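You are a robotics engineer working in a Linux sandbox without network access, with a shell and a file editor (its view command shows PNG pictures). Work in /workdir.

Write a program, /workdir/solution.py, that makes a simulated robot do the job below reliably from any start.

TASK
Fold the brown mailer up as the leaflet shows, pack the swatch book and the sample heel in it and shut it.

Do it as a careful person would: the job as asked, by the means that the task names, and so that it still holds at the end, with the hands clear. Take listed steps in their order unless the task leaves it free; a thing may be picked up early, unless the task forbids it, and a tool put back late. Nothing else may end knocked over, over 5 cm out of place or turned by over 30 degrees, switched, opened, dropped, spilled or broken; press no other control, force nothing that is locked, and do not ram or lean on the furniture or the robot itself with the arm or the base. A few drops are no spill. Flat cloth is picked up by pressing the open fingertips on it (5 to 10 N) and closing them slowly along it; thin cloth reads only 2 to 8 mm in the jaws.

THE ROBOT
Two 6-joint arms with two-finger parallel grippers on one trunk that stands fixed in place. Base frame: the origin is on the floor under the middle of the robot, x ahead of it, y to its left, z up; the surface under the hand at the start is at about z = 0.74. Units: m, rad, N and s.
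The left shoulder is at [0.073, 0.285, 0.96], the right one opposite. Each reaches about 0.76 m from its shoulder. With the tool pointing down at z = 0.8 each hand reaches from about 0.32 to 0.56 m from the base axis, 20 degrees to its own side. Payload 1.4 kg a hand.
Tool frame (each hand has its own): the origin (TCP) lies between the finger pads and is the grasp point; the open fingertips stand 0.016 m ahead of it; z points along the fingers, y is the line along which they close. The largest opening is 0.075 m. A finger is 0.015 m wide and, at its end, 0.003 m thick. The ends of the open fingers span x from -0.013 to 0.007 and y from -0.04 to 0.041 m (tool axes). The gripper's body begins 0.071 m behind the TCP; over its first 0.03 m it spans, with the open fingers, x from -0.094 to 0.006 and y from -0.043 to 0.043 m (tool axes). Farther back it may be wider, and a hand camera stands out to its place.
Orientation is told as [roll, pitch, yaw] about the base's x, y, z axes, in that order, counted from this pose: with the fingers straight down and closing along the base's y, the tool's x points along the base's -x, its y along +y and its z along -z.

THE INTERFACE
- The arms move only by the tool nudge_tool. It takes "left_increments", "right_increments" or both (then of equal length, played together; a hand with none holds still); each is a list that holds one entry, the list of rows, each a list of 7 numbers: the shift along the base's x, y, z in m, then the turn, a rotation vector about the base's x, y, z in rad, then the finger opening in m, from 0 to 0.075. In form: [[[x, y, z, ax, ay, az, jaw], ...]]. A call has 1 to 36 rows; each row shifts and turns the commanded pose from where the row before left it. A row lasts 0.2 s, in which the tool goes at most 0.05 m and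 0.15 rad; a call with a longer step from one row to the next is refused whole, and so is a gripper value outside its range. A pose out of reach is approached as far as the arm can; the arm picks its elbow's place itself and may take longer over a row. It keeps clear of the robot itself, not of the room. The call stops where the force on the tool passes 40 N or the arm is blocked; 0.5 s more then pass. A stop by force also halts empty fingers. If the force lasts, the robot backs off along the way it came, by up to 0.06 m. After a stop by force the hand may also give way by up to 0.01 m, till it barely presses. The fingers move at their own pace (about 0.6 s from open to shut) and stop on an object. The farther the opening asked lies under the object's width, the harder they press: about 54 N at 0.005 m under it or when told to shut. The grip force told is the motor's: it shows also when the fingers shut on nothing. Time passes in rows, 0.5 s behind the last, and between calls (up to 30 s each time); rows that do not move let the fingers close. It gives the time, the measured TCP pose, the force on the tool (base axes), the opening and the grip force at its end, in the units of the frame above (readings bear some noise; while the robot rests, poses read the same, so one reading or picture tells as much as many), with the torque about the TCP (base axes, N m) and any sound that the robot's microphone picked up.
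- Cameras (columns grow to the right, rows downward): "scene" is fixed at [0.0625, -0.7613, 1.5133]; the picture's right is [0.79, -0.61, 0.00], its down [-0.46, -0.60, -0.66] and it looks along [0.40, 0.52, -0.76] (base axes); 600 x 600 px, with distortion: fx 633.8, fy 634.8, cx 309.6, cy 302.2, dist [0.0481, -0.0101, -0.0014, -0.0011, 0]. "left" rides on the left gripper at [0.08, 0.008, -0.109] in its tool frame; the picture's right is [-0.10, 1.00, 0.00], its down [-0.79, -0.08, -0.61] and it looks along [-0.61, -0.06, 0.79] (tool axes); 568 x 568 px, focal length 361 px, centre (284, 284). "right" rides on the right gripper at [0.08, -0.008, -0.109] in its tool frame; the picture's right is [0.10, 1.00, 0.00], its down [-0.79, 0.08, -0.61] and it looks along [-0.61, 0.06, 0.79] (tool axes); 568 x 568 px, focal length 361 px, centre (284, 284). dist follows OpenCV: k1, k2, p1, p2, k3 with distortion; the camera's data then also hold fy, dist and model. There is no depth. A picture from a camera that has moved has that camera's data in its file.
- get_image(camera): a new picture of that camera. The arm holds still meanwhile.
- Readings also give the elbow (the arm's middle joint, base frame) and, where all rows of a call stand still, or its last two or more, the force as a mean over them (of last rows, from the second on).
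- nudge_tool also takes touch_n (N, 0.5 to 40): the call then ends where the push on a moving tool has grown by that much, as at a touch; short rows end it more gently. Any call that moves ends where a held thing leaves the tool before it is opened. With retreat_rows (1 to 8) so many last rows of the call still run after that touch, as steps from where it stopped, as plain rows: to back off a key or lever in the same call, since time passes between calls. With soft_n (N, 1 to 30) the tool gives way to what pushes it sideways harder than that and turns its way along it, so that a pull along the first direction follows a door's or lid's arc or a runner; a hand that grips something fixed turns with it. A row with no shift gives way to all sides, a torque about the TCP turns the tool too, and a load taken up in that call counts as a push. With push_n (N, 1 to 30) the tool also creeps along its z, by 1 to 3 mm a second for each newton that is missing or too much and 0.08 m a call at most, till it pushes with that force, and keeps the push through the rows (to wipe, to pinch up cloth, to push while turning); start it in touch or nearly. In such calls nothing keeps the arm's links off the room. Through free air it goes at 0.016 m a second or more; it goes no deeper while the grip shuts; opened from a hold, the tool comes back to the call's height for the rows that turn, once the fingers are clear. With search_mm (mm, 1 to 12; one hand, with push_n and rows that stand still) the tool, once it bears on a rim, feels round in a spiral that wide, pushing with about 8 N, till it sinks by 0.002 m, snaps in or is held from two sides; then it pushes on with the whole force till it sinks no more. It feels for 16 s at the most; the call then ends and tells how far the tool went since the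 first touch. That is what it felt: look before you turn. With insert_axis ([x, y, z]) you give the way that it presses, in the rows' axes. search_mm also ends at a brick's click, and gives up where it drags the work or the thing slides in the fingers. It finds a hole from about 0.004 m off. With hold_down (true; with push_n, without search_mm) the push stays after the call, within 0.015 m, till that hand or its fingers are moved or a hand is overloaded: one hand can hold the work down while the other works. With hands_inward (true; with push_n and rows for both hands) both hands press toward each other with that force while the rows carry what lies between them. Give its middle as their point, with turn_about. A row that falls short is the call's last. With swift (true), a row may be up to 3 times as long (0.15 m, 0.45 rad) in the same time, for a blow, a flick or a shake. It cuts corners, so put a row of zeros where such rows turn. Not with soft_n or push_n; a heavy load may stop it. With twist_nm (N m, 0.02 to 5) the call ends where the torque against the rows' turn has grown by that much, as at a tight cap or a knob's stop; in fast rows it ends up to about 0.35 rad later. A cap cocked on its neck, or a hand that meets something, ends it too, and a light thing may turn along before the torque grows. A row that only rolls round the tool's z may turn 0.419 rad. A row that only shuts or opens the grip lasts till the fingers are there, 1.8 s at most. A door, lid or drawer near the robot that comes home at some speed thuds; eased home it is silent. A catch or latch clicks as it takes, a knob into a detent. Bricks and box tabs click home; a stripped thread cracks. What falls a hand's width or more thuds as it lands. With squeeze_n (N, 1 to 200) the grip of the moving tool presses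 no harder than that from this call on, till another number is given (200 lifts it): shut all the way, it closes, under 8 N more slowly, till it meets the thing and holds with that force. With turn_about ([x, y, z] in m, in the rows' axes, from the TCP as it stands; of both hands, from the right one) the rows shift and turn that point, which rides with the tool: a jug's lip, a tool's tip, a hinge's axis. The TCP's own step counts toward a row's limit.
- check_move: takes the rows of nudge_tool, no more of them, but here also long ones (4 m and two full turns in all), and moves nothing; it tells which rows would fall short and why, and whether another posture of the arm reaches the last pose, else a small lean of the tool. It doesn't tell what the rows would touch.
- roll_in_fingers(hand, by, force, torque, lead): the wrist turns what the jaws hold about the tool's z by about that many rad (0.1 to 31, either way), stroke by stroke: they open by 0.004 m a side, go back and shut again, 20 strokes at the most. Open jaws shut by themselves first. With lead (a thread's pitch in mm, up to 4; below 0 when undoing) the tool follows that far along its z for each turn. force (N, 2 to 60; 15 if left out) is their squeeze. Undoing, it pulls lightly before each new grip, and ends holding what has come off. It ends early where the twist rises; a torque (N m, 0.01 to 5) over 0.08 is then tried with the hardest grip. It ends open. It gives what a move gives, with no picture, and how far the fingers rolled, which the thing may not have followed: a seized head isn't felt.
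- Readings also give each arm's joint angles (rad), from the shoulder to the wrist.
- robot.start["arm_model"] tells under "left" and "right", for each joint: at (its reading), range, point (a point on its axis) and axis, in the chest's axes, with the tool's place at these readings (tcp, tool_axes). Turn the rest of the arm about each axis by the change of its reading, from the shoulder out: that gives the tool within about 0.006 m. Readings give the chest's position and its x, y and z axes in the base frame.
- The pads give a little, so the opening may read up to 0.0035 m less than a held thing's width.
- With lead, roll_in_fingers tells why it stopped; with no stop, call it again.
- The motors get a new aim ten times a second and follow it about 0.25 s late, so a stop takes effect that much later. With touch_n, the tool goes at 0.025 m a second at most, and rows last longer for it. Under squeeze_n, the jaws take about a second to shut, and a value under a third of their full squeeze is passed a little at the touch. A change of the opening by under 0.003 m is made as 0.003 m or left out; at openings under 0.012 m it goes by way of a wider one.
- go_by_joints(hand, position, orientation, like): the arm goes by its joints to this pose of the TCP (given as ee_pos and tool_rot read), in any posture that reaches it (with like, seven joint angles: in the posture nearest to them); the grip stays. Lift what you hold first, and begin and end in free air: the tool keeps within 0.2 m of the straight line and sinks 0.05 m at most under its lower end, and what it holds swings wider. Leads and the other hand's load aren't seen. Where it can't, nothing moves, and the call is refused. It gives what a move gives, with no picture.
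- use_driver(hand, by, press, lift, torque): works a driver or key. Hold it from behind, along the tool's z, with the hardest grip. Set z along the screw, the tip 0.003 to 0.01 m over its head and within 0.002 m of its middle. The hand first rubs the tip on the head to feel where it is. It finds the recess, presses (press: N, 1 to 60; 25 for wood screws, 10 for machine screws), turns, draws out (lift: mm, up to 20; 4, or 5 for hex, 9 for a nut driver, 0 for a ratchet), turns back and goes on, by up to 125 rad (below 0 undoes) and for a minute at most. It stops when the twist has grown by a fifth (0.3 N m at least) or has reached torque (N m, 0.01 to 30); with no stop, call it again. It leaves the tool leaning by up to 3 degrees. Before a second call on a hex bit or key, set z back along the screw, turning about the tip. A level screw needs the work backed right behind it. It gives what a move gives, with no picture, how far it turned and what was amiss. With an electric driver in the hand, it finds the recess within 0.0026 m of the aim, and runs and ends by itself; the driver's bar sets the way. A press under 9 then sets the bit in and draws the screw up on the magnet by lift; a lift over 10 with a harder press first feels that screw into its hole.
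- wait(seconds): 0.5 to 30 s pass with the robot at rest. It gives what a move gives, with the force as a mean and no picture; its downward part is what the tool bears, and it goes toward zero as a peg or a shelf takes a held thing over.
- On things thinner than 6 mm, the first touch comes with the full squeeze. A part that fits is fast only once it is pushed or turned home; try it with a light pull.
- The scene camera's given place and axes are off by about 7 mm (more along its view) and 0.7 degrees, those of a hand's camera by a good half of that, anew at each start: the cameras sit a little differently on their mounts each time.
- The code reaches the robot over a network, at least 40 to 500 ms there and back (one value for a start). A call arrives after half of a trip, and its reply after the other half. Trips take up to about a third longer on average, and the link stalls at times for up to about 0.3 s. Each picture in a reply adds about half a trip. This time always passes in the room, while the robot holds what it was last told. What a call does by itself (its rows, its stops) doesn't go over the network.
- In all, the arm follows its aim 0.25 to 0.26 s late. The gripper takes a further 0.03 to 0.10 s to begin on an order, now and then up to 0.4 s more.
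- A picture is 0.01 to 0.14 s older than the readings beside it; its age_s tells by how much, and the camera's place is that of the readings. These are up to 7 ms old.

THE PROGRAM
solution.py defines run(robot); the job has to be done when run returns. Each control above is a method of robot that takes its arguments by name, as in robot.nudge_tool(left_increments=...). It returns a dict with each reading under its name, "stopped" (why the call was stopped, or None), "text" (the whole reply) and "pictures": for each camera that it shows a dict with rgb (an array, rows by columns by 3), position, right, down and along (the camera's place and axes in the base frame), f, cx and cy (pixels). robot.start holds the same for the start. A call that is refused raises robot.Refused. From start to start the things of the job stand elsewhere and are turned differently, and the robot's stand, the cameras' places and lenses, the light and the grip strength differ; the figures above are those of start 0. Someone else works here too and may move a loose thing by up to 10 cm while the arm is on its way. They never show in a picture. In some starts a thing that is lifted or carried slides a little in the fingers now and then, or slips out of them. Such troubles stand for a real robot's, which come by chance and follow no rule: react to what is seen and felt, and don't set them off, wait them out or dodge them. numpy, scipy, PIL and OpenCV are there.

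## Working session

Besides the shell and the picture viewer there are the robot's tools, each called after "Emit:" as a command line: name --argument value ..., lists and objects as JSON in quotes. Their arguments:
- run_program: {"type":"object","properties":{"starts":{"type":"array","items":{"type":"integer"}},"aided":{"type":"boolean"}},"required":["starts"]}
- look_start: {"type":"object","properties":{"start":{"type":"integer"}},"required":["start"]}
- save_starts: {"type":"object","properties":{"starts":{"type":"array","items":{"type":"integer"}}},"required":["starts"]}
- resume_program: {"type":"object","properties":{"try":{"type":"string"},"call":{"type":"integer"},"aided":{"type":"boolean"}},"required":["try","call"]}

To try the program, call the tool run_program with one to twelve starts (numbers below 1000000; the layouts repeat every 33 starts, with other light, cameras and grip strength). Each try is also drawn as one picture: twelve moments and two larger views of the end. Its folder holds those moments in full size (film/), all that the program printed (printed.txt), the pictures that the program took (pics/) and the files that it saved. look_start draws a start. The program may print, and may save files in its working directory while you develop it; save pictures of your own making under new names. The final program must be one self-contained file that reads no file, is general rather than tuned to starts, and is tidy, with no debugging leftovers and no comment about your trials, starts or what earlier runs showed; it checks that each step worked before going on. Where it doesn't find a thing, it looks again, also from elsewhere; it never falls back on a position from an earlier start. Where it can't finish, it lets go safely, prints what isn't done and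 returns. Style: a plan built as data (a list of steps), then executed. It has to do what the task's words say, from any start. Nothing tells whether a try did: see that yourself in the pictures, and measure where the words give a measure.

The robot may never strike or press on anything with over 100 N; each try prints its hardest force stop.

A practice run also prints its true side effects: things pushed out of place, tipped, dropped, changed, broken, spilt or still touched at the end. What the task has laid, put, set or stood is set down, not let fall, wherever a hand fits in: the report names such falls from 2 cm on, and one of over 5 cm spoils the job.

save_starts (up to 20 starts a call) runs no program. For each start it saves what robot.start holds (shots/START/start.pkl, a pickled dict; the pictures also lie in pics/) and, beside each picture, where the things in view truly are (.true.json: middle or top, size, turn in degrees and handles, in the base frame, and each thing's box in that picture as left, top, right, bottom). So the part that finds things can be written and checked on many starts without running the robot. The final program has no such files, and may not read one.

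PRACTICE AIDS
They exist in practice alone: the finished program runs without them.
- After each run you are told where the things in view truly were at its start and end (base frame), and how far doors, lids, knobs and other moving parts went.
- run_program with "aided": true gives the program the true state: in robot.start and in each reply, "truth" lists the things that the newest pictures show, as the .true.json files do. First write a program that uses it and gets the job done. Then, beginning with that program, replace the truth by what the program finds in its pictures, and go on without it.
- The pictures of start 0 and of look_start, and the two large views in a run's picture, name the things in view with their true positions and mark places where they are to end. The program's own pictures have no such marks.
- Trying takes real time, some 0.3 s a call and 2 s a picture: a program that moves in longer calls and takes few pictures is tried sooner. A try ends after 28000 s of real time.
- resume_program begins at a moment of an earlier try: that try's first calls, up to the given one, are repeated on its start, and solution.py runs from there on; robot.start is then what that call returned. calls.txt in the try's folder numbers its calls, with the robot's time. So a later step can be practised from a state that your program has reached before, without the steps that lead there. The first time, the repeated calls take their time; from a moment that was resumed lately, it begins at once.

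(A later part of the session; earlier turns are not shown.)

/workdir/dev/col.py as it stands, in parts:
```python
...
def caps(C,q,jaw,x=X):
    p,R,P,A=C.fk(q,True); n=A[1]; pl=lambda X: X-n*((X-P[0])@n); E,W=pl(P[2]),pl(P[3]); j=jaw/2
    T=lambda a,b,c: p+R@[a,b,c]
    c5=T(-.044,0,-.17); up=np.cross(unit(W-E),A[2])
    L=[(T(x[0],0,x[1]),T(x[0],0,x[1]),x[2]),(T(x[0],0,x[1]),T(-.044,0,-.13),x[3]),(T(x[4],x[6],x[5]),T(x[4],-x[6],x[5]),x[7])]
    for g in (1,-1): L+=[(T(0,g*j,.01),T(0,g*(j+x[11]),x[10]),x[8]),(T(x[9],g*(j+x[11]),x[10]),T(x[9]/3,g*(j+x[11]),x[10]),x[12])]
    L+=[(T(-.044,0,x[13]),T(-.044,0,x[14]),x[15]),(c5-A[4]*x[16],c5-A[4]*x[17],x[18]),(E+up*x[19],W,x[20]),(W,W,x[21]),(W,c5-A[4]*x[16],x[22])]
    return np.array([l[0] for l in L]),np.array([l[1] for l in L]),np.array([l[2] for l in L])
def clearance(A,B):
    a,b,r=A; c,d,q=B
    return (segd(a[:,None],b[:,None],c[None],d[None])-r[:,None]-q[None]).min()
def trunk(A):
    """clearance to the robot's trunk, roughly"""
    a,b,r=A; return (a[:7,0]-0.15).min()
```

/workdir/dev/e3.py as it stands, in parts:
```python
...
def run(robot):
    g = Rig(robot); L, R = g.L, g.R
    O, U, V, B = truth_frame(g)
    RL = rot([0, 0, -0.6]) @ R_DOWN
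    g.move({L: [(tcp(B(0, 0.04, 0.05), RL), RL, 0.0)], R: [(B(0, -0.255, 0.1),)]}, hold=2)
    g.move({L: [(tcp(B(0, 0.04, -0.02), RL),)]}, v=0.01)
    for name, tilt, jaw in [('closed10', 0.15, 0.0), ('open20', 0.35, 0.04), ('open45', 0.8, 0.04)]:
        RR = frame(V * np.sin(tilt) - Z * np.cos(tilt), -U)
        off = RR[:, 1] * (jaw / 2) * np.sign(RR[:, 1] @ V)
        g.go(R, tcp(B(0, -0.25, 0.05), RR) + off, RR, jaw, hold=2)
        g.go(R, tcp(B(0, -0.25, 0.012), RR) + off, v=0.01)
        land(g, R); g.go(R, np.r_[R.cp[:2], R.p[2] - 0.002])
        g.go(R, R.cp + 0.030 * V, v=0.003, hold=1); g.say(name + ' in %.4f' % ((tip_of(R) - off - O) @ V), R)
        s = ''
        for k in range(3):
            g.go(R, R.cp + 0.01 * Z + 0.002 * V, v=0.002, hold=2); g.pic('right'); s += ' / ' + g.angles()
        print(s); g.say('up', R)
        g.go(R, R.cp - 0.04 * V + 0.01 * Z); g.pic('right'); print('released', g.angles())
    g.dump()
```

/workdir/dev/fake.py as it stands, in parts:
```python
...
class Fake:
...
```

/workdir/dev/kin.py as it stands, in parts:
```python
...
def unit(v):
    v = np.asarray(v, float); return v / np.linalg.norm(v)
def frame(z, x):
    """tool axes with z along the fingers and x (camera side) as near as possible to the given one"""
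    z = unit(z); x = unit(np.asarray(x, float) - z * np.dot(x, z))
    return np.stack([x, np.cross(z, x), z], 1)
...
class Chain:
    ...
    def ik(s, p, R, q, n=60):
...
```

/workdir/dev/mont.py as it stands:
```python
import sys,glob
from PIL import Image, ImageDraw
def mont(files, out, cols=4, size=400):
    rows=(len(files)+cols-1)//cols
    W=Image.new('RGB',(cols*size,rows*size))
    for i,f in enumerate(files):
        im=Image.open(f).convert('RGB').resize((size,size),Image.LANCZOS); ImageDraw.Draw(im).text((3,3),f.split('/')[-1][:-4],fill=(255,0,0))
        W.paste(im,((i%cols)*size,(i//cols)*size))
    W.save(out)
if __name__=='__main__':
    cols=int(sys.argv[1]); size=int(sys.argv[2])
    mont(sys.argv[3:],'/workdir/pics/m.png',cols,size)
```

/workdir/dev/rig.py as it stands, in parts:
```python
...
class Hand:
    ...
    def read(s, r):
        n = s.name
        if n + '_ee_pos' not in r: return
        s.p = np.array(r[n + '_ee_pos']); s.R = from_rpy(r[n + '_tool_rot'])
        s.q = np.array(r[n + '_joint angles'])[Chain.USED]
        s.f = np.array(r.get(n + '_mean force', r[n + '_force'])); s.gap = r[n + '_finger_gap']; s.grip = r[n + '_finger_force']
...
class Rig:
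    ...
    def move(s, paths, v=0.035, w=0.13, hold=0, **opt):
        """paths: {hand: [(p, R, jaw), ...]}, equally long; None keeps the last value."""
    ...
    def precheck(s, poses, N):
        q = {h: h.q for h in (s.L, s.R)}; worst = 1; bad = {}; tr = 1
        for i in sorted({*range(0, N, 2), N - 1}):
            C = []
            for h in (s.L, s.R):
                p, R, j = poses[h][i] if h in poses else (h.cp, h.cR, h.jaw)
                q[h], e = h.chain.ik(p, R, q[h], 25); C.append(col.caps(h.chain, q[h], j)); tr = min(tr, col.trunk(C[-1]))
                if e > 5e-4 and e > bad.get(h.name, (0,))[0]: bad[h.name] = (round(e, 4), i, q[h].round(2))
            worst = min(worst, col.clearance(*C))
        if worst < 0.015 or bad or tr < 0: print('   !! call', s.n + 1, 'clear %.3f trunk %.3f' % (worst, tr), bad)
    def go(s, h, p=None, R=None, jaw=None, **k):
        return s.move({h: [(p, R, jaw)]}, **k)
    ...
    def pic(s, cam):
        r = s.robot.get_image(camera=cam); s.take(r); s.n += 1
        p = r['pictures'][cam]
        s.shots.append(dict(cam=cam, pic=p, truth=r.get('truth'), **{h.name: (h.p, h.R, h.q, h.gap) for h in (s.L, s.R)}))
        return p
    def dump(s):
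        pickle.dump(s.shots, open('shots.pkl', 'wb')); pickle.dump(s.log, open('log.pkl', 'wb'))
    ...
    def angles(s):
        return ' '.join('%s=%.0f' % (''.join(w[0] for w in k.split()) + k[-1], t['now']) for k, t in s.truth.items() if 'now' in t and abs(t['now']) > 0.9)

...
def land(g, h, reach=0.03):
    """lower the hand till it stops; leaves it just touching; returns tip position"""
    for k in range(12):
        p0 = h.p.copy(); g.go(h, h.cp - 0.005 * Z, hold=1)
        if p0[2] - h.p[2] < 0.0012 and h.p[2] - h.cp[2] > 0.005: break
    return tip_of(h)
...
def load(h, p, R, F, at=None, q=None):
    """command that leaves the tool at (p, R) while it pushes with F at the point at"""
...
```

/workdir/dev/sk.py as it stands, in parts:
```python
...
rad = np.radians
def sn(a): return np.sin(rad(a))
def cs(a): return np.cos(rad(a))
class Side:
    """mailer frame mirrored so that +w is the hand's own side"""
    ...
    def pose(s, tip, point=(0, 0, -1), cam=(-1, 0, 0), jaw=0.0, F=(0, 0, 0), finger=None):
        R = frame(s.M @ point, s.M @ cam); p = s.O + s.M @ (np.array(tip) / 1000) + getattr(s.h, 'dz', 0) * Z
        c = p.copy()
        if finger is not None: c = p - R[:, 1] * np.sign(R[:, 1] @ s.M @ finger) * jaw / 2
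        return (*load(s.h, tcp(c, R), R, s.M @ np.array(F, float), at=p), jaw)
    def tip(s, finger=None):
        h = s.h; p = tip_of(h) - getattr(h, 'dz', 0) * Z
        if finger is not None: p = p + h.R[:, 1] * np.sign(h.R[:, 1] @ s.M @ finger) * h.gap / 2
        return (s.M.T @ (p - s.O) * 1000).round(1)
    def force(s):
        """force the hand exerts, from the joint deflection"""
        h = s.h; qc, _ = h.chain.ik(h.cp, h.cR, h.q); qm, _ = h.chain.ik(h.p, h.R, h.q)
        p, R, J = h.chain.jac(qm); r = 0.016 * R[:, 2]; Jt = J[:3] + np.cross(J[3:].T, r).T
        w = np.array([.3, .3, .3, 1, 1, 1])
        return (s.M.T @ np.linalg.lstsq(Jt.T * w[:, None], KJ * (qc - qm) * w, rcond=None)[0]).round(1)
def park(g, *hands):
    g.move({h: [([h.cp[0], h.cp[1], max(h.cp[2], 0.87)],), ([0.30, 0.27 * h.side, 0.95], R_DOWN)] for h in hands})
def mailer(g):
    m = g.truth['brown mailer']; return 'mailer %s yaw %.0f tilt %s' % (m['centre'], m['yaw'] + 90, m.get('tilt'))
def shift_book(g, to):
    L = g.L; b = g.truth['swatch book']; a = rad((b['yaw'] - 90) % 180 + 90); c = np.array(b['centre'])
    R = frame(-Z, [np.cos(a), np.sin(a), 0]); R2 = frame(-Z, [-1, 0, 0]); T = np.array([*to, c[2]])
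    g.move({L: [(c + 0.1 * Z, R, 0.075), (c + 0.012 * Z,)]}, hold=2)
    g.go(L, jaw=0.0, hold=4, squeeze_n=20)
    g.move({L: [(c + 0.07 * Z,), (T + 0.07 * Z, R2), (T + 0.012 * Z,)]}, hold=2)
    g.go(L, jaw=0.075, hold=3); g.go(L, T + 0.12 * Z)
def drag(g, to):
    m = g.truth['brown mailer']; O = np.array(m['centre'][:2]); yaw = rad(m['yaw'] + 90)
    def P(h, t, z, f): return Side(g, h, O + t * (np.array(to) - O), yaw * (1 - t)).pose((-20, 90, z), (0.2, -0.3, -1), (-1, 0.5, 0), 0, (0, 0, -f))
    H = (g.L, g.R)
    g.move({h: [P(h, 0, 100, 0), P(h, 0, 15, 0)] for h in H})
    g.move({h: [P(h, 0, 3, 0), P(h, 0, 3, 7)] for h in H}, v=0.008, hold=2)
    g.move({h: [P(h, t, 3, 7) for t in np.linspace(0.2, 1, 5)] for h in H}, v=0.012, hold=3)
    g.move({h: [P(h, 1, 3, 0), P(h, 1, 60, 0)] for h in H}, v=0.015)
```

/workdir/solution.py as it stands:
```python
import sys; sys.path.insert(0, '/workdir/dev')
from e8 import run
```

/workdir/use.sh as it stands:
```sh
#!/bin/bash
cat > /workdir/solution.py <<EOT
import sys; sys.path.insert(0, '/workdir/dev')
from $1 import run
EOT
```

Emit:
run_program --starts '[11]' --aided true

```text
start 11: the program ran to its end; ended at 62 s after 42 calls; force stops 0; side effects: none; picture: runs/020_start11/film.png
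truly, at the start (base frame, m): brown mailer middle [0.355, -0.085, 0.741], turned -84.0 degrees; swatch book middle [0.464, 0.266, 0.748], turned -115.0 degrees; brown mailer inside top [0.359, -0.085, 0.743], turned -84.0 degrees; sample heel middle [0.395, -0.447, 0.748], turned -8.0 degrees; brown mailer right outer wall middle [0.37, -0.219, 0.741], turned to 0.0 degrees (shut 90.0, open 0.0); brown mailer right front ear middle [0.276, -0.223, 0.741], turned to 0.0 degrees (shut 90.0, open 0.0); brown mailer right wall top middle [0.374, -0.254, 0.741], turned to 0.0 degrees (shut 90.0, open 0.0); brown mailer right inner wall middle [0.378, -0.288, 0.741], turned to 0.0 degrees (shut 90.0, open 0.0); brown mailer right back ear middle [0.463, -0.203, 0.741], turned to 0.0 degrees (shut 90.0, open 0.0); brown mailer front wall middle [0.261, -0.095, 0.741], turned to 0.0 degrees (shut 90.0, open 0.0); brown mailer back wall middle [0.45, -0.075, 0.741], turned to -0.0 degrees (shut 90.0, open 0.0); brown mailer right lid wing middle [0.558, -0.179, 0.741], turned to 0.0 degrees (shut 90.0, open 0.0); brown mailer lid middle [0.544, -0.064, 0.741], turned to -0.0 degrees (shut 90.0, open 0.0); brown mailer left front ear middle [0.248, 0.033, 0.741], turned to -0.0 degrees (shut 90.0, open 0.0); brown mailer left outer wall middle [0.341, 0.049, 0.741], turned to 0.0 degrees (shut 90.0, open 0.0); brown mailer left back ear middle [0.435, 0.053, 0.741], turned to 0.0 degrees (shut 90.0, open 0.0)
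truly, at the end (base frame, m): brown mailer middle [0.358, -0.112, 0.742], turned -83.0 degrees; swatch book middle [0.464, 0.266, 0.748], turned -115.0 degrees; brown mailer inside top [0.362, -0.111, 0.743], turned -83.0 degrees; sample heel middle [0.395, -0.447, 0.748], turned -8.0 degrees; brown mailer back wall middle [0.453, -0.1, 0.742], turned to -0.0 degrees (shut 90.0, open 0.0); brown mailer right outer wall middle [0.375, -0.246, 0.742], turned to 0.0 degrees (shut 90.0, open 0.0); brown mailer front wall middle [0.264, -0.124, 0.742], turned to 0.0 degrees (shut 90.0, open 0.0); brown mailer right back ear middle [0.468, -0.228, 0.742], turned to 0.0 degrees (shut 90.0, open 0.0); brown mailer right wall top middle [0.379, -0.28, 0.742], turned to -0.0 degrees (shut 90.0, open 0.0); brown mailer right front ear middle [0.281, -0.251, 0.742], turned to 0.0 degrees (shut 90.0, open 0.0); brown mailer left outer wall middle [0.341, 0.022, 0.742], turned to 0.0 degrees (shut 90.0, open 0.0); brown mailer right inner wall middle [0.384, -0.314, 0.742], turned to -0.0 degrees (shut 90.0, open 0.0); brown mailer lid middle [0.546, -0.088, 0.742], turned to -0.0 degrees (shut 90.0, open 0.0); brown mailer left back ear middle [0.436, 0.028, 0.742], turned to 0.0 degrees (shut 90.0, open 0.0); brown mailer left front ear middle [0.249, 0.004, 0.742], turned to 0.0 degrees (shut 90.0, open 0.0); brown mailer right lid wing middle [0.562, -0.203, 0.742], turned to 0.0 degrees (shut 90.0, open 0.0)
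truly, parts that move: brown mailer right outer wall turns from 90 (shut) to 0 (open) degrees: 0 at the start, 0 to 0 on the way, 0 at the end; brown mailer right front ear turns from 90 (shut) to 0 (open) degrees: 0 at the start, 0 to 0 on the way, 0 at the end; brown mailer right wall top turns from 90 (shut) to 0 (open) degrees: 0 at the start, 0 to 0 on the way, -0 at the end; brown mailer right inner wall turns from 90 (shut) to 0 (open) degrees: 0 at the start, 0 to 0 on the way, -0 at the end; brown mailer right back ear turns from 90 (shut) to 0 (open) degrees: 0 at the start, 0 to 0 on the way, 0 at the end; brown mailer front wall turns from 90 (shut) to 0 (open) degrees: 0 at the start, 0 to 0 on the way, 0 at the end; brown mailer back wall turns from 90 (shut) to 0 (open) degrees: -0 at the start, -0 to -0 on the way, -0 at the end; brown mailer right lid wing turns from 90 (shut) to 0 (open) degrees: 0 at the start, 0 to 0 on the way, 0 at the end
closed 7 moved [ 2.6 12.9 -0.3] slip [ 1.3  5.7 -0.3] [ 0.1  3.  -6. ] [0.35 2.53 5.31]
closed 7 moved [ 4.3 42.4 -0.6] slip [ 1.8 13.5 -0.6] [-0.1  3.1 -5.8] [0.23 3.05 5.36]
closed 3 moved [ -1.4 -22.1   0.6] slip [ -0.8 -10.9   0.6] [-0.1 -1.6 -3.7] [-1.18 -1.95  2.05]
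closed 3 moved [ -1.5 -50.8   0.9] slip [  0.2 -24.7   0.9] [-0.2 -1.8 -3.8] [-0.82 -1.96  2.37]
pad edge 7 moved [ 2.2 14.1 -0.1] slip [ 2.   6.1 -0.1] [ 0.   2.6 -5.4] [0.62 2.62 5.32]
pad edge 7 moved [ 3.6 42.3 -0.2] slip [ 2.2 12.5 -0.2] [-0.2  3.1 -5.2] [0.81 3.05 5.2 ]
outer edge 7 moved [ -0.2 -15.4   0.2] slip [-0.6 -4.4  0.2] [ 0.  -4.3 -9.8] [-0.71 -3.69  8.09]
outer edge 7 moved [  1.2 -44.6   0.5] slip [ 0.9 -7.8  0.5] [ -0.2  -4.6 -10.1] [ 0.07 -3.7   8.24]
cam edge 7 moved [ 1.7 12.  -0.2] slip [ 1.5  5.  -0.2] [-0.2  3.1 -4.6] [-0.03  2.72  5.06]
cam edge 7 moved [ 1.8 42.3 -0.4] slip [-0.8 13.3 -0.4] [-0.4  3.2 -4.5] [0.05 2.73 5.41]
```

```bash
cd /workdir
cd dev; cat > t8.py <<'EOF'
from sk import *
from fake import Fake
import itertools
for X in (0.35,0.39):
    g=Rig(Fake(5,[X,0,0])); L,R=g.L,g.R; l,r=Side(g,L),Side(g,R); L.q=R.q=np.array([0.4,0.5,2,0.5,1.57,0])
    def C(h,P):
        q,e=h.chain.ik(P[0],P[1],h.q); return col.caps(h.chain,q,P[2]),e
    res=[]
    for jaw in (0,):
      for w in (0,40):
        A=[C(R,r.pose((-64-63*cs(th),w,63*sn(th)),(0.15,-0.15,-1),(0,1,0),jaw,(8*cs(th),0,-8*sn(th))))[0] for th in (0,45)]
        for hv in (-w,-w+40):
            best=[]
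            for a,b,c in itertools.product((-0.5,-0.25,0,0.25),(0,-0.3,-0.6),(60,90,135,180)):
                import io,contextlib
                with contextlib.redirect_stdout(io.StringIO()): P=l.pose((52,hv,3),(a,b,-1),(cs(c),sn(c),0),0,(-2,0,-17)); P0=l.pose((52,hv,3),(a,b,-1),(cs(c),sn(c),0))
                B,e=C(L,P); B0,e0=C(L,P0)
                if e<1e-3 and e0<1e-3: best.append((round(min(col.clearance(x,B) for x in A),3),a,b,c))
            print(X,jaw,w,hv,sorted(best)[::-1][:4], 'trunk %.3f'%col.trunk(A[0]))
EOF
python3 t8.py
```

```text
0.35 0 0 0 [(np.float64(0.066), -0.5, -0.6, 180), (np.float64(0.064), -0.25, -0.6, 135), (np.float64(0.063), -0.5, -0.6, 90), (np.float64(0.059), -0.5, -0.6, 135)] trunk 0.023
0.35 0 0 40 [(np.float64(0.085), -0.5, -0.6, 135), (np.float64(0.081), -0.5, -0.6, 180), (np.float64(0.079), -0.5, -0.6, 90), (np.float64(0.074), -0.25, -0.6, 135)] trunk 0.023
0.35 0 40 -40 [(np.float64(0.059), -0.25, -0.6, 135), (np.float64(0.05), -0.5, -0.6, 180), (np.float64(0.048), -0.5, -0.6, 60), (np.float64(0.047), -0.5, -0.6, 90)] trunk 0.022
0.35 0 40 0 [(np.float64(0.082), -0.5, -0.6, 180), (np.float64(0.079), -0.25, -0.6, 135), (np.float64(0.075), -0.5, -0.6, 135), (np.float64(0.074), -0.5, -0.6, 90)] trunk 0.022
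0.39 0 0 0 [(np.float64(0.039), -0.25, -0.6, 180), (np.float64(0.038), -0.25, -0.6, 135), (np.float64(0.031), -0.25, -0.6, 90), (np.float64(0.03), -0.5, -0.6, 60)] trunk 0.066
0.39 0 0 40 [(np.float64(0.062), -0.25, -0.6, 135), (np.float64(0.057), -0.25, -0.6, 180), (np.float64(0.049), -0.5, -0.6, 60), (np.float64(0.045), 0, -0.6, 180)] trunk 0.066
0.39 0 40 -40 [(np.float64(0.042), -0.25, -0.6, 180), (np.float64(0.035), 0, -0.6, 180), (np.float64(0.028), -0.25, -0.6, 135), (np.float64(0.022), 0, -0.6, 135)] trunk 0.065
0.39 0 40 0 [(np.float64(0.058), -0.25, -0.6, 180), (np.float64(0.057), -0.25, -0.6, 135), (np.float64(0.048), 0, -0.6, 180), (np.float64(0.046), -0.5, -0.6, 60)] trunk 0.065
```

```bash
cd /workdir/dev; python3 - <<'EOF'
s=open('sk.py').read()
a=s.index('def shift_book')
s=s[:a]+'''def shift_book(g, to):
    L = g.L
    for k in range(2):
        b = g.truth['swatch book']; a = rad((b['yaw'] - 90) % 180 + 90); c = np.array(b['centre'])
        R = frame(-Z, [np.cos(a), np.sin(a), 0]); R2 = frame(-Z, [-1, 0, 0]); T = np.array([*to, c[2]])
        g.go(L, c + 0.06 * Z, R, 0.075, hold=1); g.pic('left')
        if np.linalg.norm(g.truth['swatch book']['centre'] - c) < 0.003: break
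        print('book moved', c, g.truth['swatch book']['centre'])
    g.go(L, c + 0.011 * Z, hold=1)
    g.go(L, jaw=0.0, hold=3, squeeze_n=20); print('book gap', L.gap)
    g.move({L: [(c + 0.07 * Z,), (T + 0.07 * Z, R2), (T + 0.012 * Z,)]}, hold=2)
    g.go(L, jaw=0.075, hold=3); g.go(L, T + 0.12 * Z)
def drag(g, to):
    m = g.truth['brown mailer']; O = np.array(m['centre'][:2]); yaw = rad(m['yaw'] + 90)
    def P(h, t, z, f):
        S = Side(g, h, O + t * (np.array(to) - O), yaw * (1 - t)); d = np.array([*unit(np.array(to) - O), 0])
        return S.pose((-20, 90, z), (0.2, -0.3, -1), (-1, 0.5, 0), 0, np.array([0, 0, -f]) + (t > 0) * 0.5 * f * (S.M.T @ d))
    H = (g.L, g.R)
    g.move({h: [P(h, 0, 100, 0), P(h, 0, 15, 0)] for h in H})
    g.move({h: [P(h, 0, 3, 0), P(h, 0, 3, 12)] for h in H}, v=0.015, hold=1)
    g.move({h: [P(h, t, 3, 12) for t in np.linspace(0.01, 1.12, 5)] for h in H}, v=0.012, hold=1)
    g.move({h: [P(h, 1.12, 3, 0), P(h, 1.12, 60, 0)] for h in H}, v=0.02)
'''
open('sk.py','w').write(s)
EOF
cat > e7.py <<'EOF'
from sk import *
def setup(g):
    L, R = g.L, g.R
    park(g, L, R); g.pic('scene')
    shift_book(g, (0.33, 0.35)); drag(g, (0.37, 0)); park(g, L, R); g.pic('scene'); print(mailer(g), g.n)
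def run(robot):
    g = Rig(robot); L, R = g.L, g.R
    setup(g)
    l, r = Side(g, L), Side(g, R)
    hold = lambda z, f: l.pose((52, -40, z), (-0.25, -0.6, -1), (-1, 1, 0), 0, (-0.12 * f, 0, -f))
    def pad(th, fr=0, ft=0, rr=63, t=0.18, dz=0):
        return r.pose((-64 - rr * cs(th) - 3, 40, rr * sn(th) + dz), (t, -0.15, -1), (0, 1, 0), 0.0, fr * np.array([cs(th), 0, -sn(th)]) + ft * np.array([sn(th), 0, cs(th)]))
    g.move({L: [hold(60, 0)], R: [pad(0, rr=73, dz=60)]}, hold=1)
    g.move({L: [hold(3, 0), hold(3, 18)], R: [pad(0, rr=73, dz=10)]}, v=0.01, hold=2)
    land(g, R); R.dz = r.tip()[2] / 1000; print('dz', R.dz, g.n)
    g.move({R: [pad(0, 0, -0.5, 73), pad(0, 1.5, -0.5), pad(0, 8, -0.5)]}, v=0.003, hold=3)
    def rep(tag): g.pic('right'); print(tag, r.tip(), r.force(), g.angles(), mailer(g))
    rep('pushed')
    for th in (5, 10, 20, 30, 45):
        g.move({R: [pad(th, 8, 2)]}, v=0.0015, hold=3); rep(th)
    g.move({R: [pad(35, 2, 0), pad(20, 0, 0, 80)]}, v=0.005, hold=3); rep('released')
    g.dump()
EOF
python3 fake.py e7 5 0.37 -0.01 0 | grep '!!'; cd ..; ./use.sh e7
```

```text
   !! call 16 clear 0.085 trunk -0.002 {}
   !! call 17 clear 0.095 trunk -0.002 {}
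   !! call 18 clear 0.098 trunk -0.002 {}
   !! call 19 clear 0.100 trunk -0.002 {}
   !! call 20 clear 0.103 trunk -0.002 {}
   !! call 21 clear 0.071 trunk -0.002 {}
   !! call 33 clear 0.046 trunk -0.004 {}
```

Emit:
run_program --starts '[5]' --aided true

```text
start 5: the program ran to its end; ended at 64 s after 34 calls; force stops 0; side effects: mailer is still touched; picture: runs/021_start5/film.png
truly, at the start (base frame, m): brown mailer middle [0.395, -0.087, 0.741], turned -88.0 degrees; swatch book middle [0.324, 0.266, 0.748], turned 124.0 degrees; brown mailer inside top [0.399, -0.087, 0.743], turned -88.0 degrees; sample heel middle [0.369, -0.461, 0.748], turned 30.0 degrees; brown mailer left front ear middle [0.297, 0.039, 0.741], turned to -0.0 degrees (shut 90.0, open 0.0); brown mailer left wall top middle [0.39, 0.083, 0.741], turned to 0.0 degrees (shut 90.0, open 0.0); brown mailer left outer wall middle [0.391, 0.048, 0.741], turned to 0.0 degrees (shut 90.0, open 0.0); brown mailer left inner wall middle [0.389, 0.117, 0.741], turned to 0.0 degrees (shut 90.0, open 0.0); brown mailer right front ear middle [0.305, -0.218, 0.741], turned to -0.0 degrees (shut 90.0, open 0.0); brown mailer left back ear middle [0.485, 0.045, 0.741], turned to 0.0 degrees (shut 90.0, open 0.0); brown mailer right outer wall middle [0.4, -0.222, 0.741], turned to 0.0 degrees (shut 90.0, open 0.0); brown mailer right wall top middle [0.401, -0.257, 0.741], turned to 0.0 degrees (shut 90.0, open 0.0); brown mailer right inner wall middle [0.402, -0.291, 0.741], turned to 0.0 degrees (shut 90.0, open 0.0); brown mailer front wall middle [0.3, -0.09, 0.741], turned to 0.0 degrees (shut 90.0, open 0.0); brown mailer right back ear middle [0.494,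 -0.212, 0.741], turned to 0.0 degrees (shut 90.0, open 0.0); brown mailer back wall middle [0.491, -0.084, 0.741], turned to -0.0 degrees (shut 90.0, open 0.0)
truly, at the end (base frame, m): brown mailer middle [0.376, -0.017, 0.741], turned -90.0 degrees; swatch book middle [0.335, 0.349, 0.748], turned 178.0 degrees; brown mailer inside top [0.38, -0.017, 0.743], turned -90.0 degrees; sample heel middle [0.369, -0.461, 0.748], turned 30.0 degrees; brown mailer back wall middle [0.472, -0.017, 0.741], turned to 0.0 degrees (shut 90.0, open 0.0); brown mailer front wall middle [0.281, -0.018, 0.742], turned to -0.0 degrees (shut 90.0, open 0.0); brown mailer right front ear middle [0.283, -0.146, 0.742], turned to 0.0 degrees (shut 90.0, open 0.0); brown mailer right back ear middle [0.471, -0.146, 0.742], turned to 0.0 degrees (shut 90.0, open 0.0); brown mailer right outer wall middle [0.377, -0.152, 0.742], turned to 0.4 degrees (shut 90.0, open 0.0); brown mailer lid middle [0.566, -0.017, 0.742], turned to 0.0 degrees (shut 90.0, open 0.0); brown mailer left back ear middle [0.47, 0.112, 0.742], turned to 0.0 degrees (shut 90.0, open 0.0); brown mailer right lid wing middle [0.567, -0.132, 0.742], turned to 0.0 degrees (shut 90.0, open 0.0); brown mailer left outer wall middle [0.376, 0.118, 0.742], turned to 0.2 degrees (shut 90.0, open 0.0); brown mailer right inner wall middle [0.377, -0.221, 0.742], turned to -0.0 degrees (shut 90.0, open 0.0); brown mailer left lid wing middle [0.567, 0.099, 0.742], turned to 0.0 degrees (shut 90.0, open 0.0); brown mailer left front ear middle [0.282, 0.111, 0.742], turned to 0.0 degrees (shut 90.0, open 0.0)
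truly, parts that move: brown mailer left front ear turns from 90 (shut) to 0 (open) degrees: -0 at the start, -0 to -0 on the way, 0 at the end; brown mailer left wall top turns from 90 (shut) to 0 (open) degrees: 0 at the start, 0 to 0.1 on the way, 0.1 at the end; brown mailer left outer wall turns from 90 (shut) to 0 (open) degrees: 0 at the start, 0 to 0.2 on the way, 0.2 at the end; brown mailer left inner wall turns from 90 (shut) to 0 (open) degrees: 0 at the start, 0 to 0 on the way, 0 at the end; brown mailer right front ear turns from 90 (shut) to 0 (open) degrees: -0 at the start, -0 to -0 on the way, 0 at the end; brown mailer left back ear turns from 90 (shut) to 0 (open) degrees: 0 at the start, 0 to 0 on the way, 0 at the end; brown mailer right outer wall turns from 90 (shut) to 0 (open) degrees: 0 at the start, 0 to 0.4 on the way, 0.4 at the end; brown mailer right wall top turns from 90 (shut) to 0 (open) degrees: 0 at the start, 0 to 0 on the way, -0 at the end
book gap 0.0436
mailer [0.376, -0.017, 0.742] yaw 0 tilt 0 15
dz 0.0045 20
pushed [-134.1   43.2    0.9] [ 9.3 -0.6 -3.1]  mailer [0.376, -0.017, 0.741] yaw 0 tilt 0
5 [-133.6   43.1    2.9] [ 8.5 -0.1  2.4] fwl=1 mailer [0.376, -0.017, 0.741] yaw 0 tilt 0
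10 [-133.3   43.2    7.5] [ 8.4 -0.   2.5] fwl=5 mailer [0.376, -0.017, 0.742] yaw 0 tilt 0
20 [-132.4   43.6   15.2] [8.3 0.3 3.1] fwl=7 bwl=2 mailer [0.376, -0.017, 0.743] yaw 0 tilt 2
30 [-87.7  30.3  39.2] [0.2 0.4 2. ]  mailer [0.376, -0.017, 0.741] yaw 0 tilt 0
45 [-81.2  34.9  48.2] [-0.6  0.1  1.5]  mailer [0.376, -0.017, 0.741] yaw 0 tilt 0
released [-140.7   41.4   26. ] [-0.6 -0.1  1.3]  mailer [0.376, -0.017, 0.741] yaw 0 tilt 0
```

```bash
cd /workdir/dev; cat > e7.py <<'EOF'
from sk import *
def setup(g):
    L, R = g.L, g.R
    park(g, L, R); g.pic('scene')
    shift_book(g, (0.33, 0.35)); drag(g, (0.37, 0)); park(g, L, R); g.pic('scene'); print(mailer(g), g.n)
def resume(robot):
    g = Rig(robot)
    for h in (g.L, g.R): h.jaw = 0.0 if h.gap < 0.01 else h.jaw
    g.pic('scene'); return g
def run(robot):
    g = resume(robot); L, R = g.L, g.R
    l, r = Side(g, L), Side(g, R)
    hold = lambda z, f: l.pose((15, -15, z), (-0.3, -0.6, -1), (-1, 1, 0), 0, (-0.15 * f, 0, -f))
    def rep(tag): g.pic('right'); print(tag, r.tip(), r.force(), g.angles(), mailer(g)[7:])
    for t, lat, yaw in [(0.05, -0.12, 0.15), (-0.1, 0, 0), (0.15, -0.12, 0.15)]:
        def pad(th, fr=0, ft=0, rr=63, dz=0):
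            return r.pose((-64 - rr * cs(th) - 3, 25, rr * sn(th) + dz), (t, lat, -1), (yaw, 1, 0), 0.0, fr * np.array([cs(th), -0.06, -sn(th)]) + ft * np.array([sn(th), 0, cs(th)]))
        R.dz = 0
        g.move({L: [hold(40, 0)], R: [pad(0, rr=73, dz=50)]}, hold=1)
        g.move({L: [hold(3, 0), hold(3, 19)], R: [pad(0, rr=73, dz=10)]}, v=0.01, hold=2)
        land(g, R); R.dz = r.tip()[2] / 1000; print(t, lat, yaw, 'dz', R.dz, g.n, r.force())
        g.move({R: [pad(0, 0, -1, 73), pad(0, 2, -1), pad(0, 10, -1)]}, v=0.003, hold=3)
        rep('pushed')
        for th in (5, 10, 15, 20, 30, 45):
            g.move({R: [pad(th, 10, 1.5)]}, v=0.0015, hold=2); rep(th)
            if r.tip()[0] > -64 - 63 * cs(th) + 10: break
        else: break
    g.move({R: [pad(35, 2, 0), pad(20, 0, 0, 80)]}, v=0.005, hold=3); rep('released')
    g.dump()
EOF
python3 fake.py e7 5 0.376 -0.017 0 | grep '!!' | head -12; cd ..; ./use.sh e7
```

```text
   !! call 17 clear -0.004 trunk 0.031 {}
   !! call 19 clear -0.004 trunk 0.080 {}
   !! call 21 clear 0.021 trunk -0.006 {}
   !! call 22 clear 0.085 trunk -0.006 {}
   !! call 23 clear 0.085 trunk -0.006 {}
   !! call 24 clear 0.085 trunk -0.006 {}
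   !! call 25 clear 0.085 trunk -0.006 {}
   !! call 26 clear 0.050 trunk -0.007 {}
   !! call 30 clear 0.055 trunk -0.009 {}
```

Emit:
resume_program --try "021_start5" --call 15 --aided true

```text
start 5: the program ran to its end; ended at 90 s after 29 calls; force stops 0; side effects: mailer is still touched; picture: runs/022_start5/film.png
truly, at the start (base frame, m): brown mailer middle [0.395, -0.087, 0.741], turned -88.0 degrees; swatch book middle [0.324, 0.266, 0.748], turned 124.0 degrees; brown mailer inside top [0.399, -0.087, 0.743], turned -88.0 degrees; sample heel middle [0.369, -0.461, 0.748], turned 30.0 degrees; brown mailer left front ear middle [0.297, 0.039, 0.741], turned to -0.0 degrees (shut 90.0, open 0.0); brown mailer left wall top middle [0.39, 0.083, 0.741], turned to 0.0 degrees (shut 90.0, open 0.0); brown mailer left outer wall middle [0.391, 0.048, 0.741], turned to 0.0 degrees (shut 90.0, open 0.0); brown mailer left inner wall middle [0.389, 0.117, 0.741], turned to 0.0 degrees (shut 90.0, open 0.0); brown mailer right front ear middle [0.305, -0.218, 0.741], turned to -0.0 degrees (shut 90.0, open 0.0); brown mailer left back ear middle [0.485, 0.045, 0.741], turned to 0.0 degrees (shut 90.0, open 0.0); brown mailer right outer wall middle [0.4, -0.222, 0.741], turned to 0.0 degrees (shut 90.0, open 0.0); brown mailer right wall top middle [0.401, -0.257, 0.741], turned to 0.0 degrees (shut 90.0, open 0.0); brown mailer right inner wall middle [0.402, -0.291, 0.741], turned to 0.0 degrees (shut 90.0, open 0.0); brown mailer front wall middle [0.3, -0.09, 0.741], turned to 0.0 degrees (shut 90.0, open 0.0); brown mailer right back ear middle [0.494, -0.212, 0.741], turned to 0.0 degrees (shut 90.0, open 0.0); brown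 mailer back wall middle [0.491, -0.084, 0.741], turned to -0.0 degrees (shut 90.0, open 0.0)
truly, at the end (base frame, m): brown mailer middle [0.372, -0.015, 0.741], turned -90.0 degrees; swatch book middle [0.335, 0.349, 0.748], turned 178.0 degrees; brown mailer inside top [0.376, -0.015, 0.743], turned -90.0 degrees; brown mailer back wall middle [0.468, -0.015, 0.741], turned to 0.0 degrees (shut 90.0, open 0.0); brown mailer front wall middle [0.277, -0.014, 0.741], turned to 0.0 degrees (shut 90.0, open 0.0); brown mailer right front ear middle [0.278, -0.143, 0.742], turned to 0.0 degrees (shut 90.0, open 0.0); brown mailer right outer wall middle [0.372, -0.15, 0.742], turned to 0.0 degrees (shut 90.0, open 0.0); brown mailer left outer wall middle [0.373, 0.12, 0.742], turned to 0.0 degrees (shut 90.0, open 0.0); brown mailer right back ear middle [0.466, -0.143, 0.742], turned to 0.0 degrees (shut 90.0, open 0.0); brown mailer left back ear middle [0.467, 0.114, 0.742], turned to 0.0 degrees (shut 90.0, open 0.0); brown mailer lid middle [0.562, -0.015, 0.741], turned to -0.0 degrees (shut 90.0, open 0.0); brown mailer right wall top middle [0.372, -0.184, 0.742], turned to -0.0 degrees (shut 90.0, open 0.0); brown mailer left wall top middle [0.373, 0.155, 0.742], turned to 0.1 degrees (shut 90.0, open 0.0); brown mailer left front ear middle [0.279, 0.114, 0.742], turned to 0.0 degrees (shut 90.0, open 0.0); brown mailer right lid wing middle [0.563, -0.131, 0.742], turned to 0.0 degrees (shut 90.0, open 0.0); brown mailer left lid wing middle [0.563, 0.1, 0.742], turned to 0.0 degrees (shut 90.0, open 0.0)
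truly, parts that move: brown mailer left front ear turns from 90 (shut) to 0 (open) degrees: -0 at the start, -0 to -0 on the way, 0 at the end; brown mailer left wall top turns from 90 (shut) to 0 (open) degrees: 0 at the start, 0 to 0.1 on the way, 0.1 at the end; brown mailer left outer wall turns from 90 (shut) to 0 (open) degrees: 0 at the start, 0 to 0 on the way, 0 at the end; brown mailer left inner wall turns from 90 (shut) to 0 (open) degrees: 0 at the start, 0 to 0 on the way, 0 at the end; brown mailer right front ear turns from 90 (shut) to 0 (open) degrees: -0 at the start, -0 to -0 on the way, 0 at the end; brown mailer left back ear turns from 90 (shut) to 0 (open) degrees: 0 at the start, 0 to 0 on the way, 0 at the end; brown mailer right outer wall turns from 90 (shut) to 0 (open) degrees: 0 at the start, 0 to 0 on the way, 0 at the end; brown mailer right wall top turns from 90 (shut) to 0 (open) degrees: 0 at the start, 0 to 0 on the way, -0 at the end
0.05 -0.12 0.15 dz 0.006 6 [ 1.3 -1.1 -8.9]
pushed [-75.    6.9  16. ] [-0.2 -0.1  0.9]  [0.376, -0.017, 0.741] yaw 0 tilt 0
5 [-71.9   4.4  23.2] [-0.8  0.3  2.4]  [0.376, -0.017, 0.741] yaw 0 tilt 0
-0.1 0 0 dz 0.0038 15 [-0.4 -0.3 -5. ]
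   !! call 16 clear -0.003 trunk 0.031 {}
pushed [-70.4   4.9   6.1] [-0.4  0.   1.6]  [0.375, -0.016, 0.741] yaw 0 tilt 0
   !! call 18 clear -0.002 trunk 0.080 {}
5 [-69.4   5.7  12.5] [-0.7  0.   2.8]  [0.375, -0.016, 0.741] yaw 0 tilt 0
   !! call 20 clear 0.021 trunk -0.006 {}
   !! call 21 clear 0.085 trunk -0.006 {}
   !! call 22 clear 0.085 trunk -0.006 {}
   !! call 23 clear 0.085 trunk -0.006 {}
0.15 -0.12 0.15 dz 0.0067 23 [ 1.1 -0.7 -5.5]
   !! call 24 clear 0.053 trunk -0.007 {}
pushed [-78.5  10.2  17.3] [-1.  -0.   1.9]  [0.372, -0.015, 0.741] yaw 0 tilt 0
5 [-75.4   8.   25.6] [-1.3  0.1  2.5]  [0.372, -0.015, 0.741] yaw 0 tilt 0
   !! call 28 clear 0.052 trunk -0.009 {}
released [-139.1   28.3   26.5] [-1.  -0.2  1.5]  [0.372, -0.015, 0.741] yaw 0 tilt 0
```

```bash
cd /workdir/dev; python3 - <<'EOF'
s=open('e7.py').read()
s=s.replace("g.move({R: [pad(0, 0, -1, 73), pad(0, 2, -1), pad(0, 10, -1)]}, v=0.003, hold=3)","g.move({R: [pad(0, 0, -1.5, 73), pad(0, 0, -1.5, 38)]}, v=0.004, hold=1); print('slid', r.tip(), r.force())\n        g.move({R: [pad(0, 10, -3)]}, v=0.004, hold=1)")
s=s.replace("[(0.05, -0.12, 0.15), (-0.1, 0, 0), (0.15, -0.12, 0.15)]","[(0.05, -0.12, 0.15), (-0.1, 0, 0)]").replace(", 25, rr",", 30, rr").replace("(15, -15, z)","(15, -12, z)")
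open('e7.py','w').write(s)
s=open('rig.py').read()
s=s.replace("worst < 0.015 or bad or tr < 0:","worst < 0.005 or bad or tr < -0.012:")
open('rig.py','w').write(s)
EOF
```

```text
(no output)
```

Emit:
resume_program --try "021_start5" --call 15 --aided true

```text
start 5: the program ran to its end; ended at 73 s after 23 calls; force stops 0; side effects: mailer is still touched; picture: runs/023_start5/film.png
truly, at the start (base frame, m): brown mailer middle [0.395, -0.087, 0.741], turned -88.0 degrees; swatch book middle [0.324, 0.266, 0.748], turned 124.0 degrees; brown mailer inside top [0.399, -0.087, 0.743], turned -88.0 degrees; sample heel middle [0.369, -0.461, 0.748], turned 30.0 degrees; brown mailer left front ear middle [0.297, 0.039, 0.741], turned to -0.0 degrees (shut 90.0, open 0.0); brown mailer left wall top middle [0.39, 0.083, 0.741], turned to 0.0 degrees (shut 90.0, open 0.0); brown mailer left outer wall middle [0.391, 0.048, 0.741], turned to 0.0 degrees (shut 90.0, open 0.0); brown mailer left inner wall middle [0.389, 0.117, 0.741], turned to 0.0 degrees (shut 90.0, open 0.0); brown mailer right front ear middle [0.305, -0.218, 0.741], turned to -0.0 degrees (shut 90.0, open 0.0); brown mailer left back ear middle [0.485, 0.045, 0.741], turned to 0.0 degrees (shut 90.0, open 0.0); brown mailer right outer wall middle [0.4, -0.222, 0.741], turned to 0.0 degrees (shut 90.0, open 0.0); brown mailer right wall top middle [0.401, -0.257, 0.741], turned to 0.0 degrees (shut 90.0, open 0.0); brown mailer right inner wall middle [0.402, -0.291, 0.741], turned to 0.0 degrees (shut 90.0, open 0.0); brown mailer front wall middle [0.3, -0.09, 0.741], turned to 0.0 degrees (shut 90.0, open 0.0); brown mailer right back ear middle [0.494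, -0.212, 0.741], turned to 0.0 degrees (shut 90.0, open 0.0); brown mailer back wall middle [0.491, -0.084, 0.741], turned to -0.0 degrees (shut 90.0, open 0.0)
truly, at the end (base frame, m): brown mailer middle [0.375, -0.016, 0.741], turned -90.0 degrees; swatch book middle [0.335, 0.349, 0.748], turned 178.0 degrees; brown mailer inside top [0.379, -0.016, 0.743], turned -90.0 degrees; brown mailer front wall middle [0.279, -0.016, 0.741], turned to 0.0 degrees (shut 90.0, open 0.0); brown mailer back wall middle [0.47, -0.016, 0.741], turned to 0.0 degrees (shut 90.0, open 0.0); brown mailer right front ear middle [0.28, -0.145, 0.742], turned to 0.0 degrees (shut 90.0, open 0.0); brown mailer left outer wall middle [0.375, 0.119, 0.742], turned to 0.0 degrees (shut 90.0, open 0.0); brown mailer right outer wall middle [0.375, -0.151, 0.742], turned to 0.0 degrees (shut 90.0, open 0.0); brown mailer left back ear middle [0.469, 0.112, 0.742], turned to 0.0 degrees (shut 90.0, open 0.0); brown mailer right back ear middle [0.469, -0.145, 0.742], turned to 0.0 degrees (shut 90.0, open 0.0); brown mailer lid middle [0.564, -0.016, 0.741], turned to -0.0 degrees (shut 90.0, open 0.0); brown mailer left wall top middle [0.375, 0.154, 0.742], turned to 0.1 degrees (shut 90.0, open 0.0); brown mailer left front ear middle [0.281, 0.112, 0.742], turned to 0.0 degrees (shut 90.0, open 0.0); brown mailer right wall top middle [0.375, -0.186, 0.742], turned to -0.0 degrees (shut 90.0, open 0.0); brown mailer left lid wing middle [0.566, 0.099, 0.742], turned to 0.0 degrees (shut 90.0, open 0.0); brown mailer left inner wall middle [0.375, 0.188, 0.742], turned to 0.0 degrees (shut 90.0, open 0.0)
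truly, parts that move: brown mailer left front ear turns from 90 (shut) to 0 (open) degrees: -0 at the start, -0 to -0 on the way, 0 at the end; brown mailer left wall top turns from 90 (shut) to 0 (open) degrees: 0 at the start, 0 to 0.1 on the way, 0.1 at the end; brown mailer left outer wall turns from 90 (shut) to 0 (open) degrees: 0 at the start, 0 to 0 on the way, 0 at the end; brown mailer left inner wall turns from 90 (shut) to 0 (open) degrees: 0 at the start, 0 to 0 on the way, 0 at the end; brown mailer right front ear turns from 90 (shut) to 0 (open) degrees: -0 at the start, -0 to -0 on the way, 0 at the end; brown mailer left back ear turns from 90 (shut) to 0 (open) degrees: 0 at the start, 0 to 0 on the way, 0 at the end; brown mailer right outer wall turns from 90 (shut) to 0 (open) degrees: 0 at the start, 0 to 0 on the way, 0 at the end; brown mailer right wall top turns from 90 (shut) to 0 (open) degrees: 0 at the start, 0 to 0 on the way, -0 at the end
0.05 -0.12 0.15 dz 0.0060999999999999995 6 [ 1.4 -1.  -9.2]
slid [-111.8   32.9    0.4] [ 1.3  0.  -2.7]
pushed [-75.4  11.7  14.1] [-0.2 -0.   0.3]  [0.376, -0.017, 0.741] yaw 0 tilt 0
5 [-70.9   8.4  24.3] [-0.8  0.2  1.9]  [0.376, -0.017, 0.741] yaw 0 tilt 0
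-0.1 0 0 dz 0.0036 16 [-0.4 -0.1 -5.1]
slid [-110.2   32.5    0.7] [ 0.8  0.1 -1.8]
   !! call 18 clear -0.001 trunk 0.067 {}
pushed [-69.3   9.2   4.5] [-0.2 -0.1  0.6]  [0.375, -0.016, 0.741] yaw 0 tilt 0
   !! call 20 clear -0.001 trunk 0.080 {}
5 [-67.6   9.2  13. ] [-0.7  0.   2.6]  [0.375, -0.016, 0.741] yaw 0 tilt 0
   !! call 22 clear 0.003 trunk 0.029 {}
released [-140.2   32.    28. ] [-0.4 -0.3 -0.1]  [0.375, -0.016, 0.741] yaw 0 tilt 0
```

```bash
cd /workdir; ls runs/023_start5/pics runs/021_start5/pics | grep png | tr '\n' ' '; python3 dev/mont.py 4 400 runs/021_start5/pics/02[2-8]_right.png runs/023_start5/pics/0{1,2}*_right.png; python3 - <<'EOF'
import sys; sys.path.insert(0,'dev')
from rig import *
log=pickle.load(open('runs/023_start5/log.pkl','rb'))
for e in log[:14]: print(e[0][0], e[1].round(3), ((e[3]-e[1])*1000).round(0), e[6].round(1), e[5].round(2))
EOF
```

```text
000_left.png 000_right.png 000_scene.png 002_scene.png 004_left.png 019_scene.png 028_right.png 030_right.png 032_right.png 035_right.png 038_right.png 040_right.png 043_right.png 021_scene.png 022_scene.png 032_right.png 035_right.png 045_right.png 048_right.png 050_right.png l [ 0.395 -0.021  0.793] [2. 4. 6.] [-3.3  1.6  0.5] [ 0.57  1.    1.14  0.91  0.99 -0.14]
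r [ 0.235 -0.049  0.806] [ 1. -4.  2.] [0.  0.3 0.7] [ 1.03  0.34  2.15  0.52  1.55 -0.68]
l [0.363 0.021 0.687] [ 33. -37.  70.] [ 3.4 -0.7 19.7] [ 0.57  1.08  1.17  0.82  1.   -0.15]
r [ 0.235 -0.049  0.766] [ 2. -0.  4.] [-0.  -0.2  0.5] [ 1.04  0.45  2.18  0.37  1.56 -0.68]
r [ 0.235 -0.049  0.761] [ 2. -0.  4.] [-0.9  0.   0.9] [ 1.04  0.47  2.19  0.35  1.56 -0.68]
r [ 0.235 -0.049  0.756] [2. 0. 7.] [-0.4  0.3  2.5] [ 1.04  0.47  2.19  0.34  1.56 -0.68]
r [ 0.235 -0.049  0.751] [ 2.  0. 11.] [-0.5  0.9  7.3] [ 1.04  0.48  2.19  0.34  1.56 -0.68]
r [ 0.268 -0.051  0.759] [-4. -1.  3.] [-1.5  0.7  0.9] [ 0.95  0.52  2.1   0.4   1.52 -0.76]
r [ 0.296 -0.03   0.776] [ 1. -2. -0.] [ 0.8 -0.3 -0.8] [ 0.98  0.48  2.14  0.22  1.67 -0.75]
r [ 0.301 -0.026  0.788] [-0. -3. -3.] [ 0.1 -0.5 -0.4] [ 0.98  0.46  2.13  0.23  1.68 -0.76]
l [ 0.395 -0.021  0.793] [ 2.  3. -0.] [ 1.2 -0.2  0.2] [ 0.57  1.03  1.13  0.92  0.98 -0.14]
r [ 0.238 -0.047  0.806] [ 3. -3.  2.] [-0.7  0.1  0.3] [ 0.98  0.5   1.91  0.76  1.49 -0.58]
l [0.363 0.021 0.687] [ 33. -38.  71.] [ 3.2 -1.2 18.1] [ 0.57  1.09  1.16  0.83  0.98 -0.15]
r [ 0.238 -0.047  0.766] [4. 0. 4.] [ 0.1 -0.   0.3] [ 0.98  0.6   1.94  0.64  1.49 -0.58]Traceback (most recent call last):
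  File "/workdir/dev/mont.py", line 12, in <module>
    mont(sys.argv[3:],'/workdir/pics/m.png',cols,size)
    ~~~~^^^^^^^^^^^^^^^^^^^^^^^^^^^^^^^^^^^^^^^^^^^^^^
  File "/workdir/dev/mont.py", line 7, in mont
    im=Image.open(f).convert('RGB').resize((size,size),Image.LANCZOS); ImageDraw.Draw(im).text((3,3),f.split('/')[-1][:-4],fill=(255,0,0))
       ~~~~~~~~~~^^^
    fp = builtins.open(filename, "rb")
FileNotFoundError: [Errno 2] No such file or directory: 'runs/023_start5/pics/01*_right.png'
```

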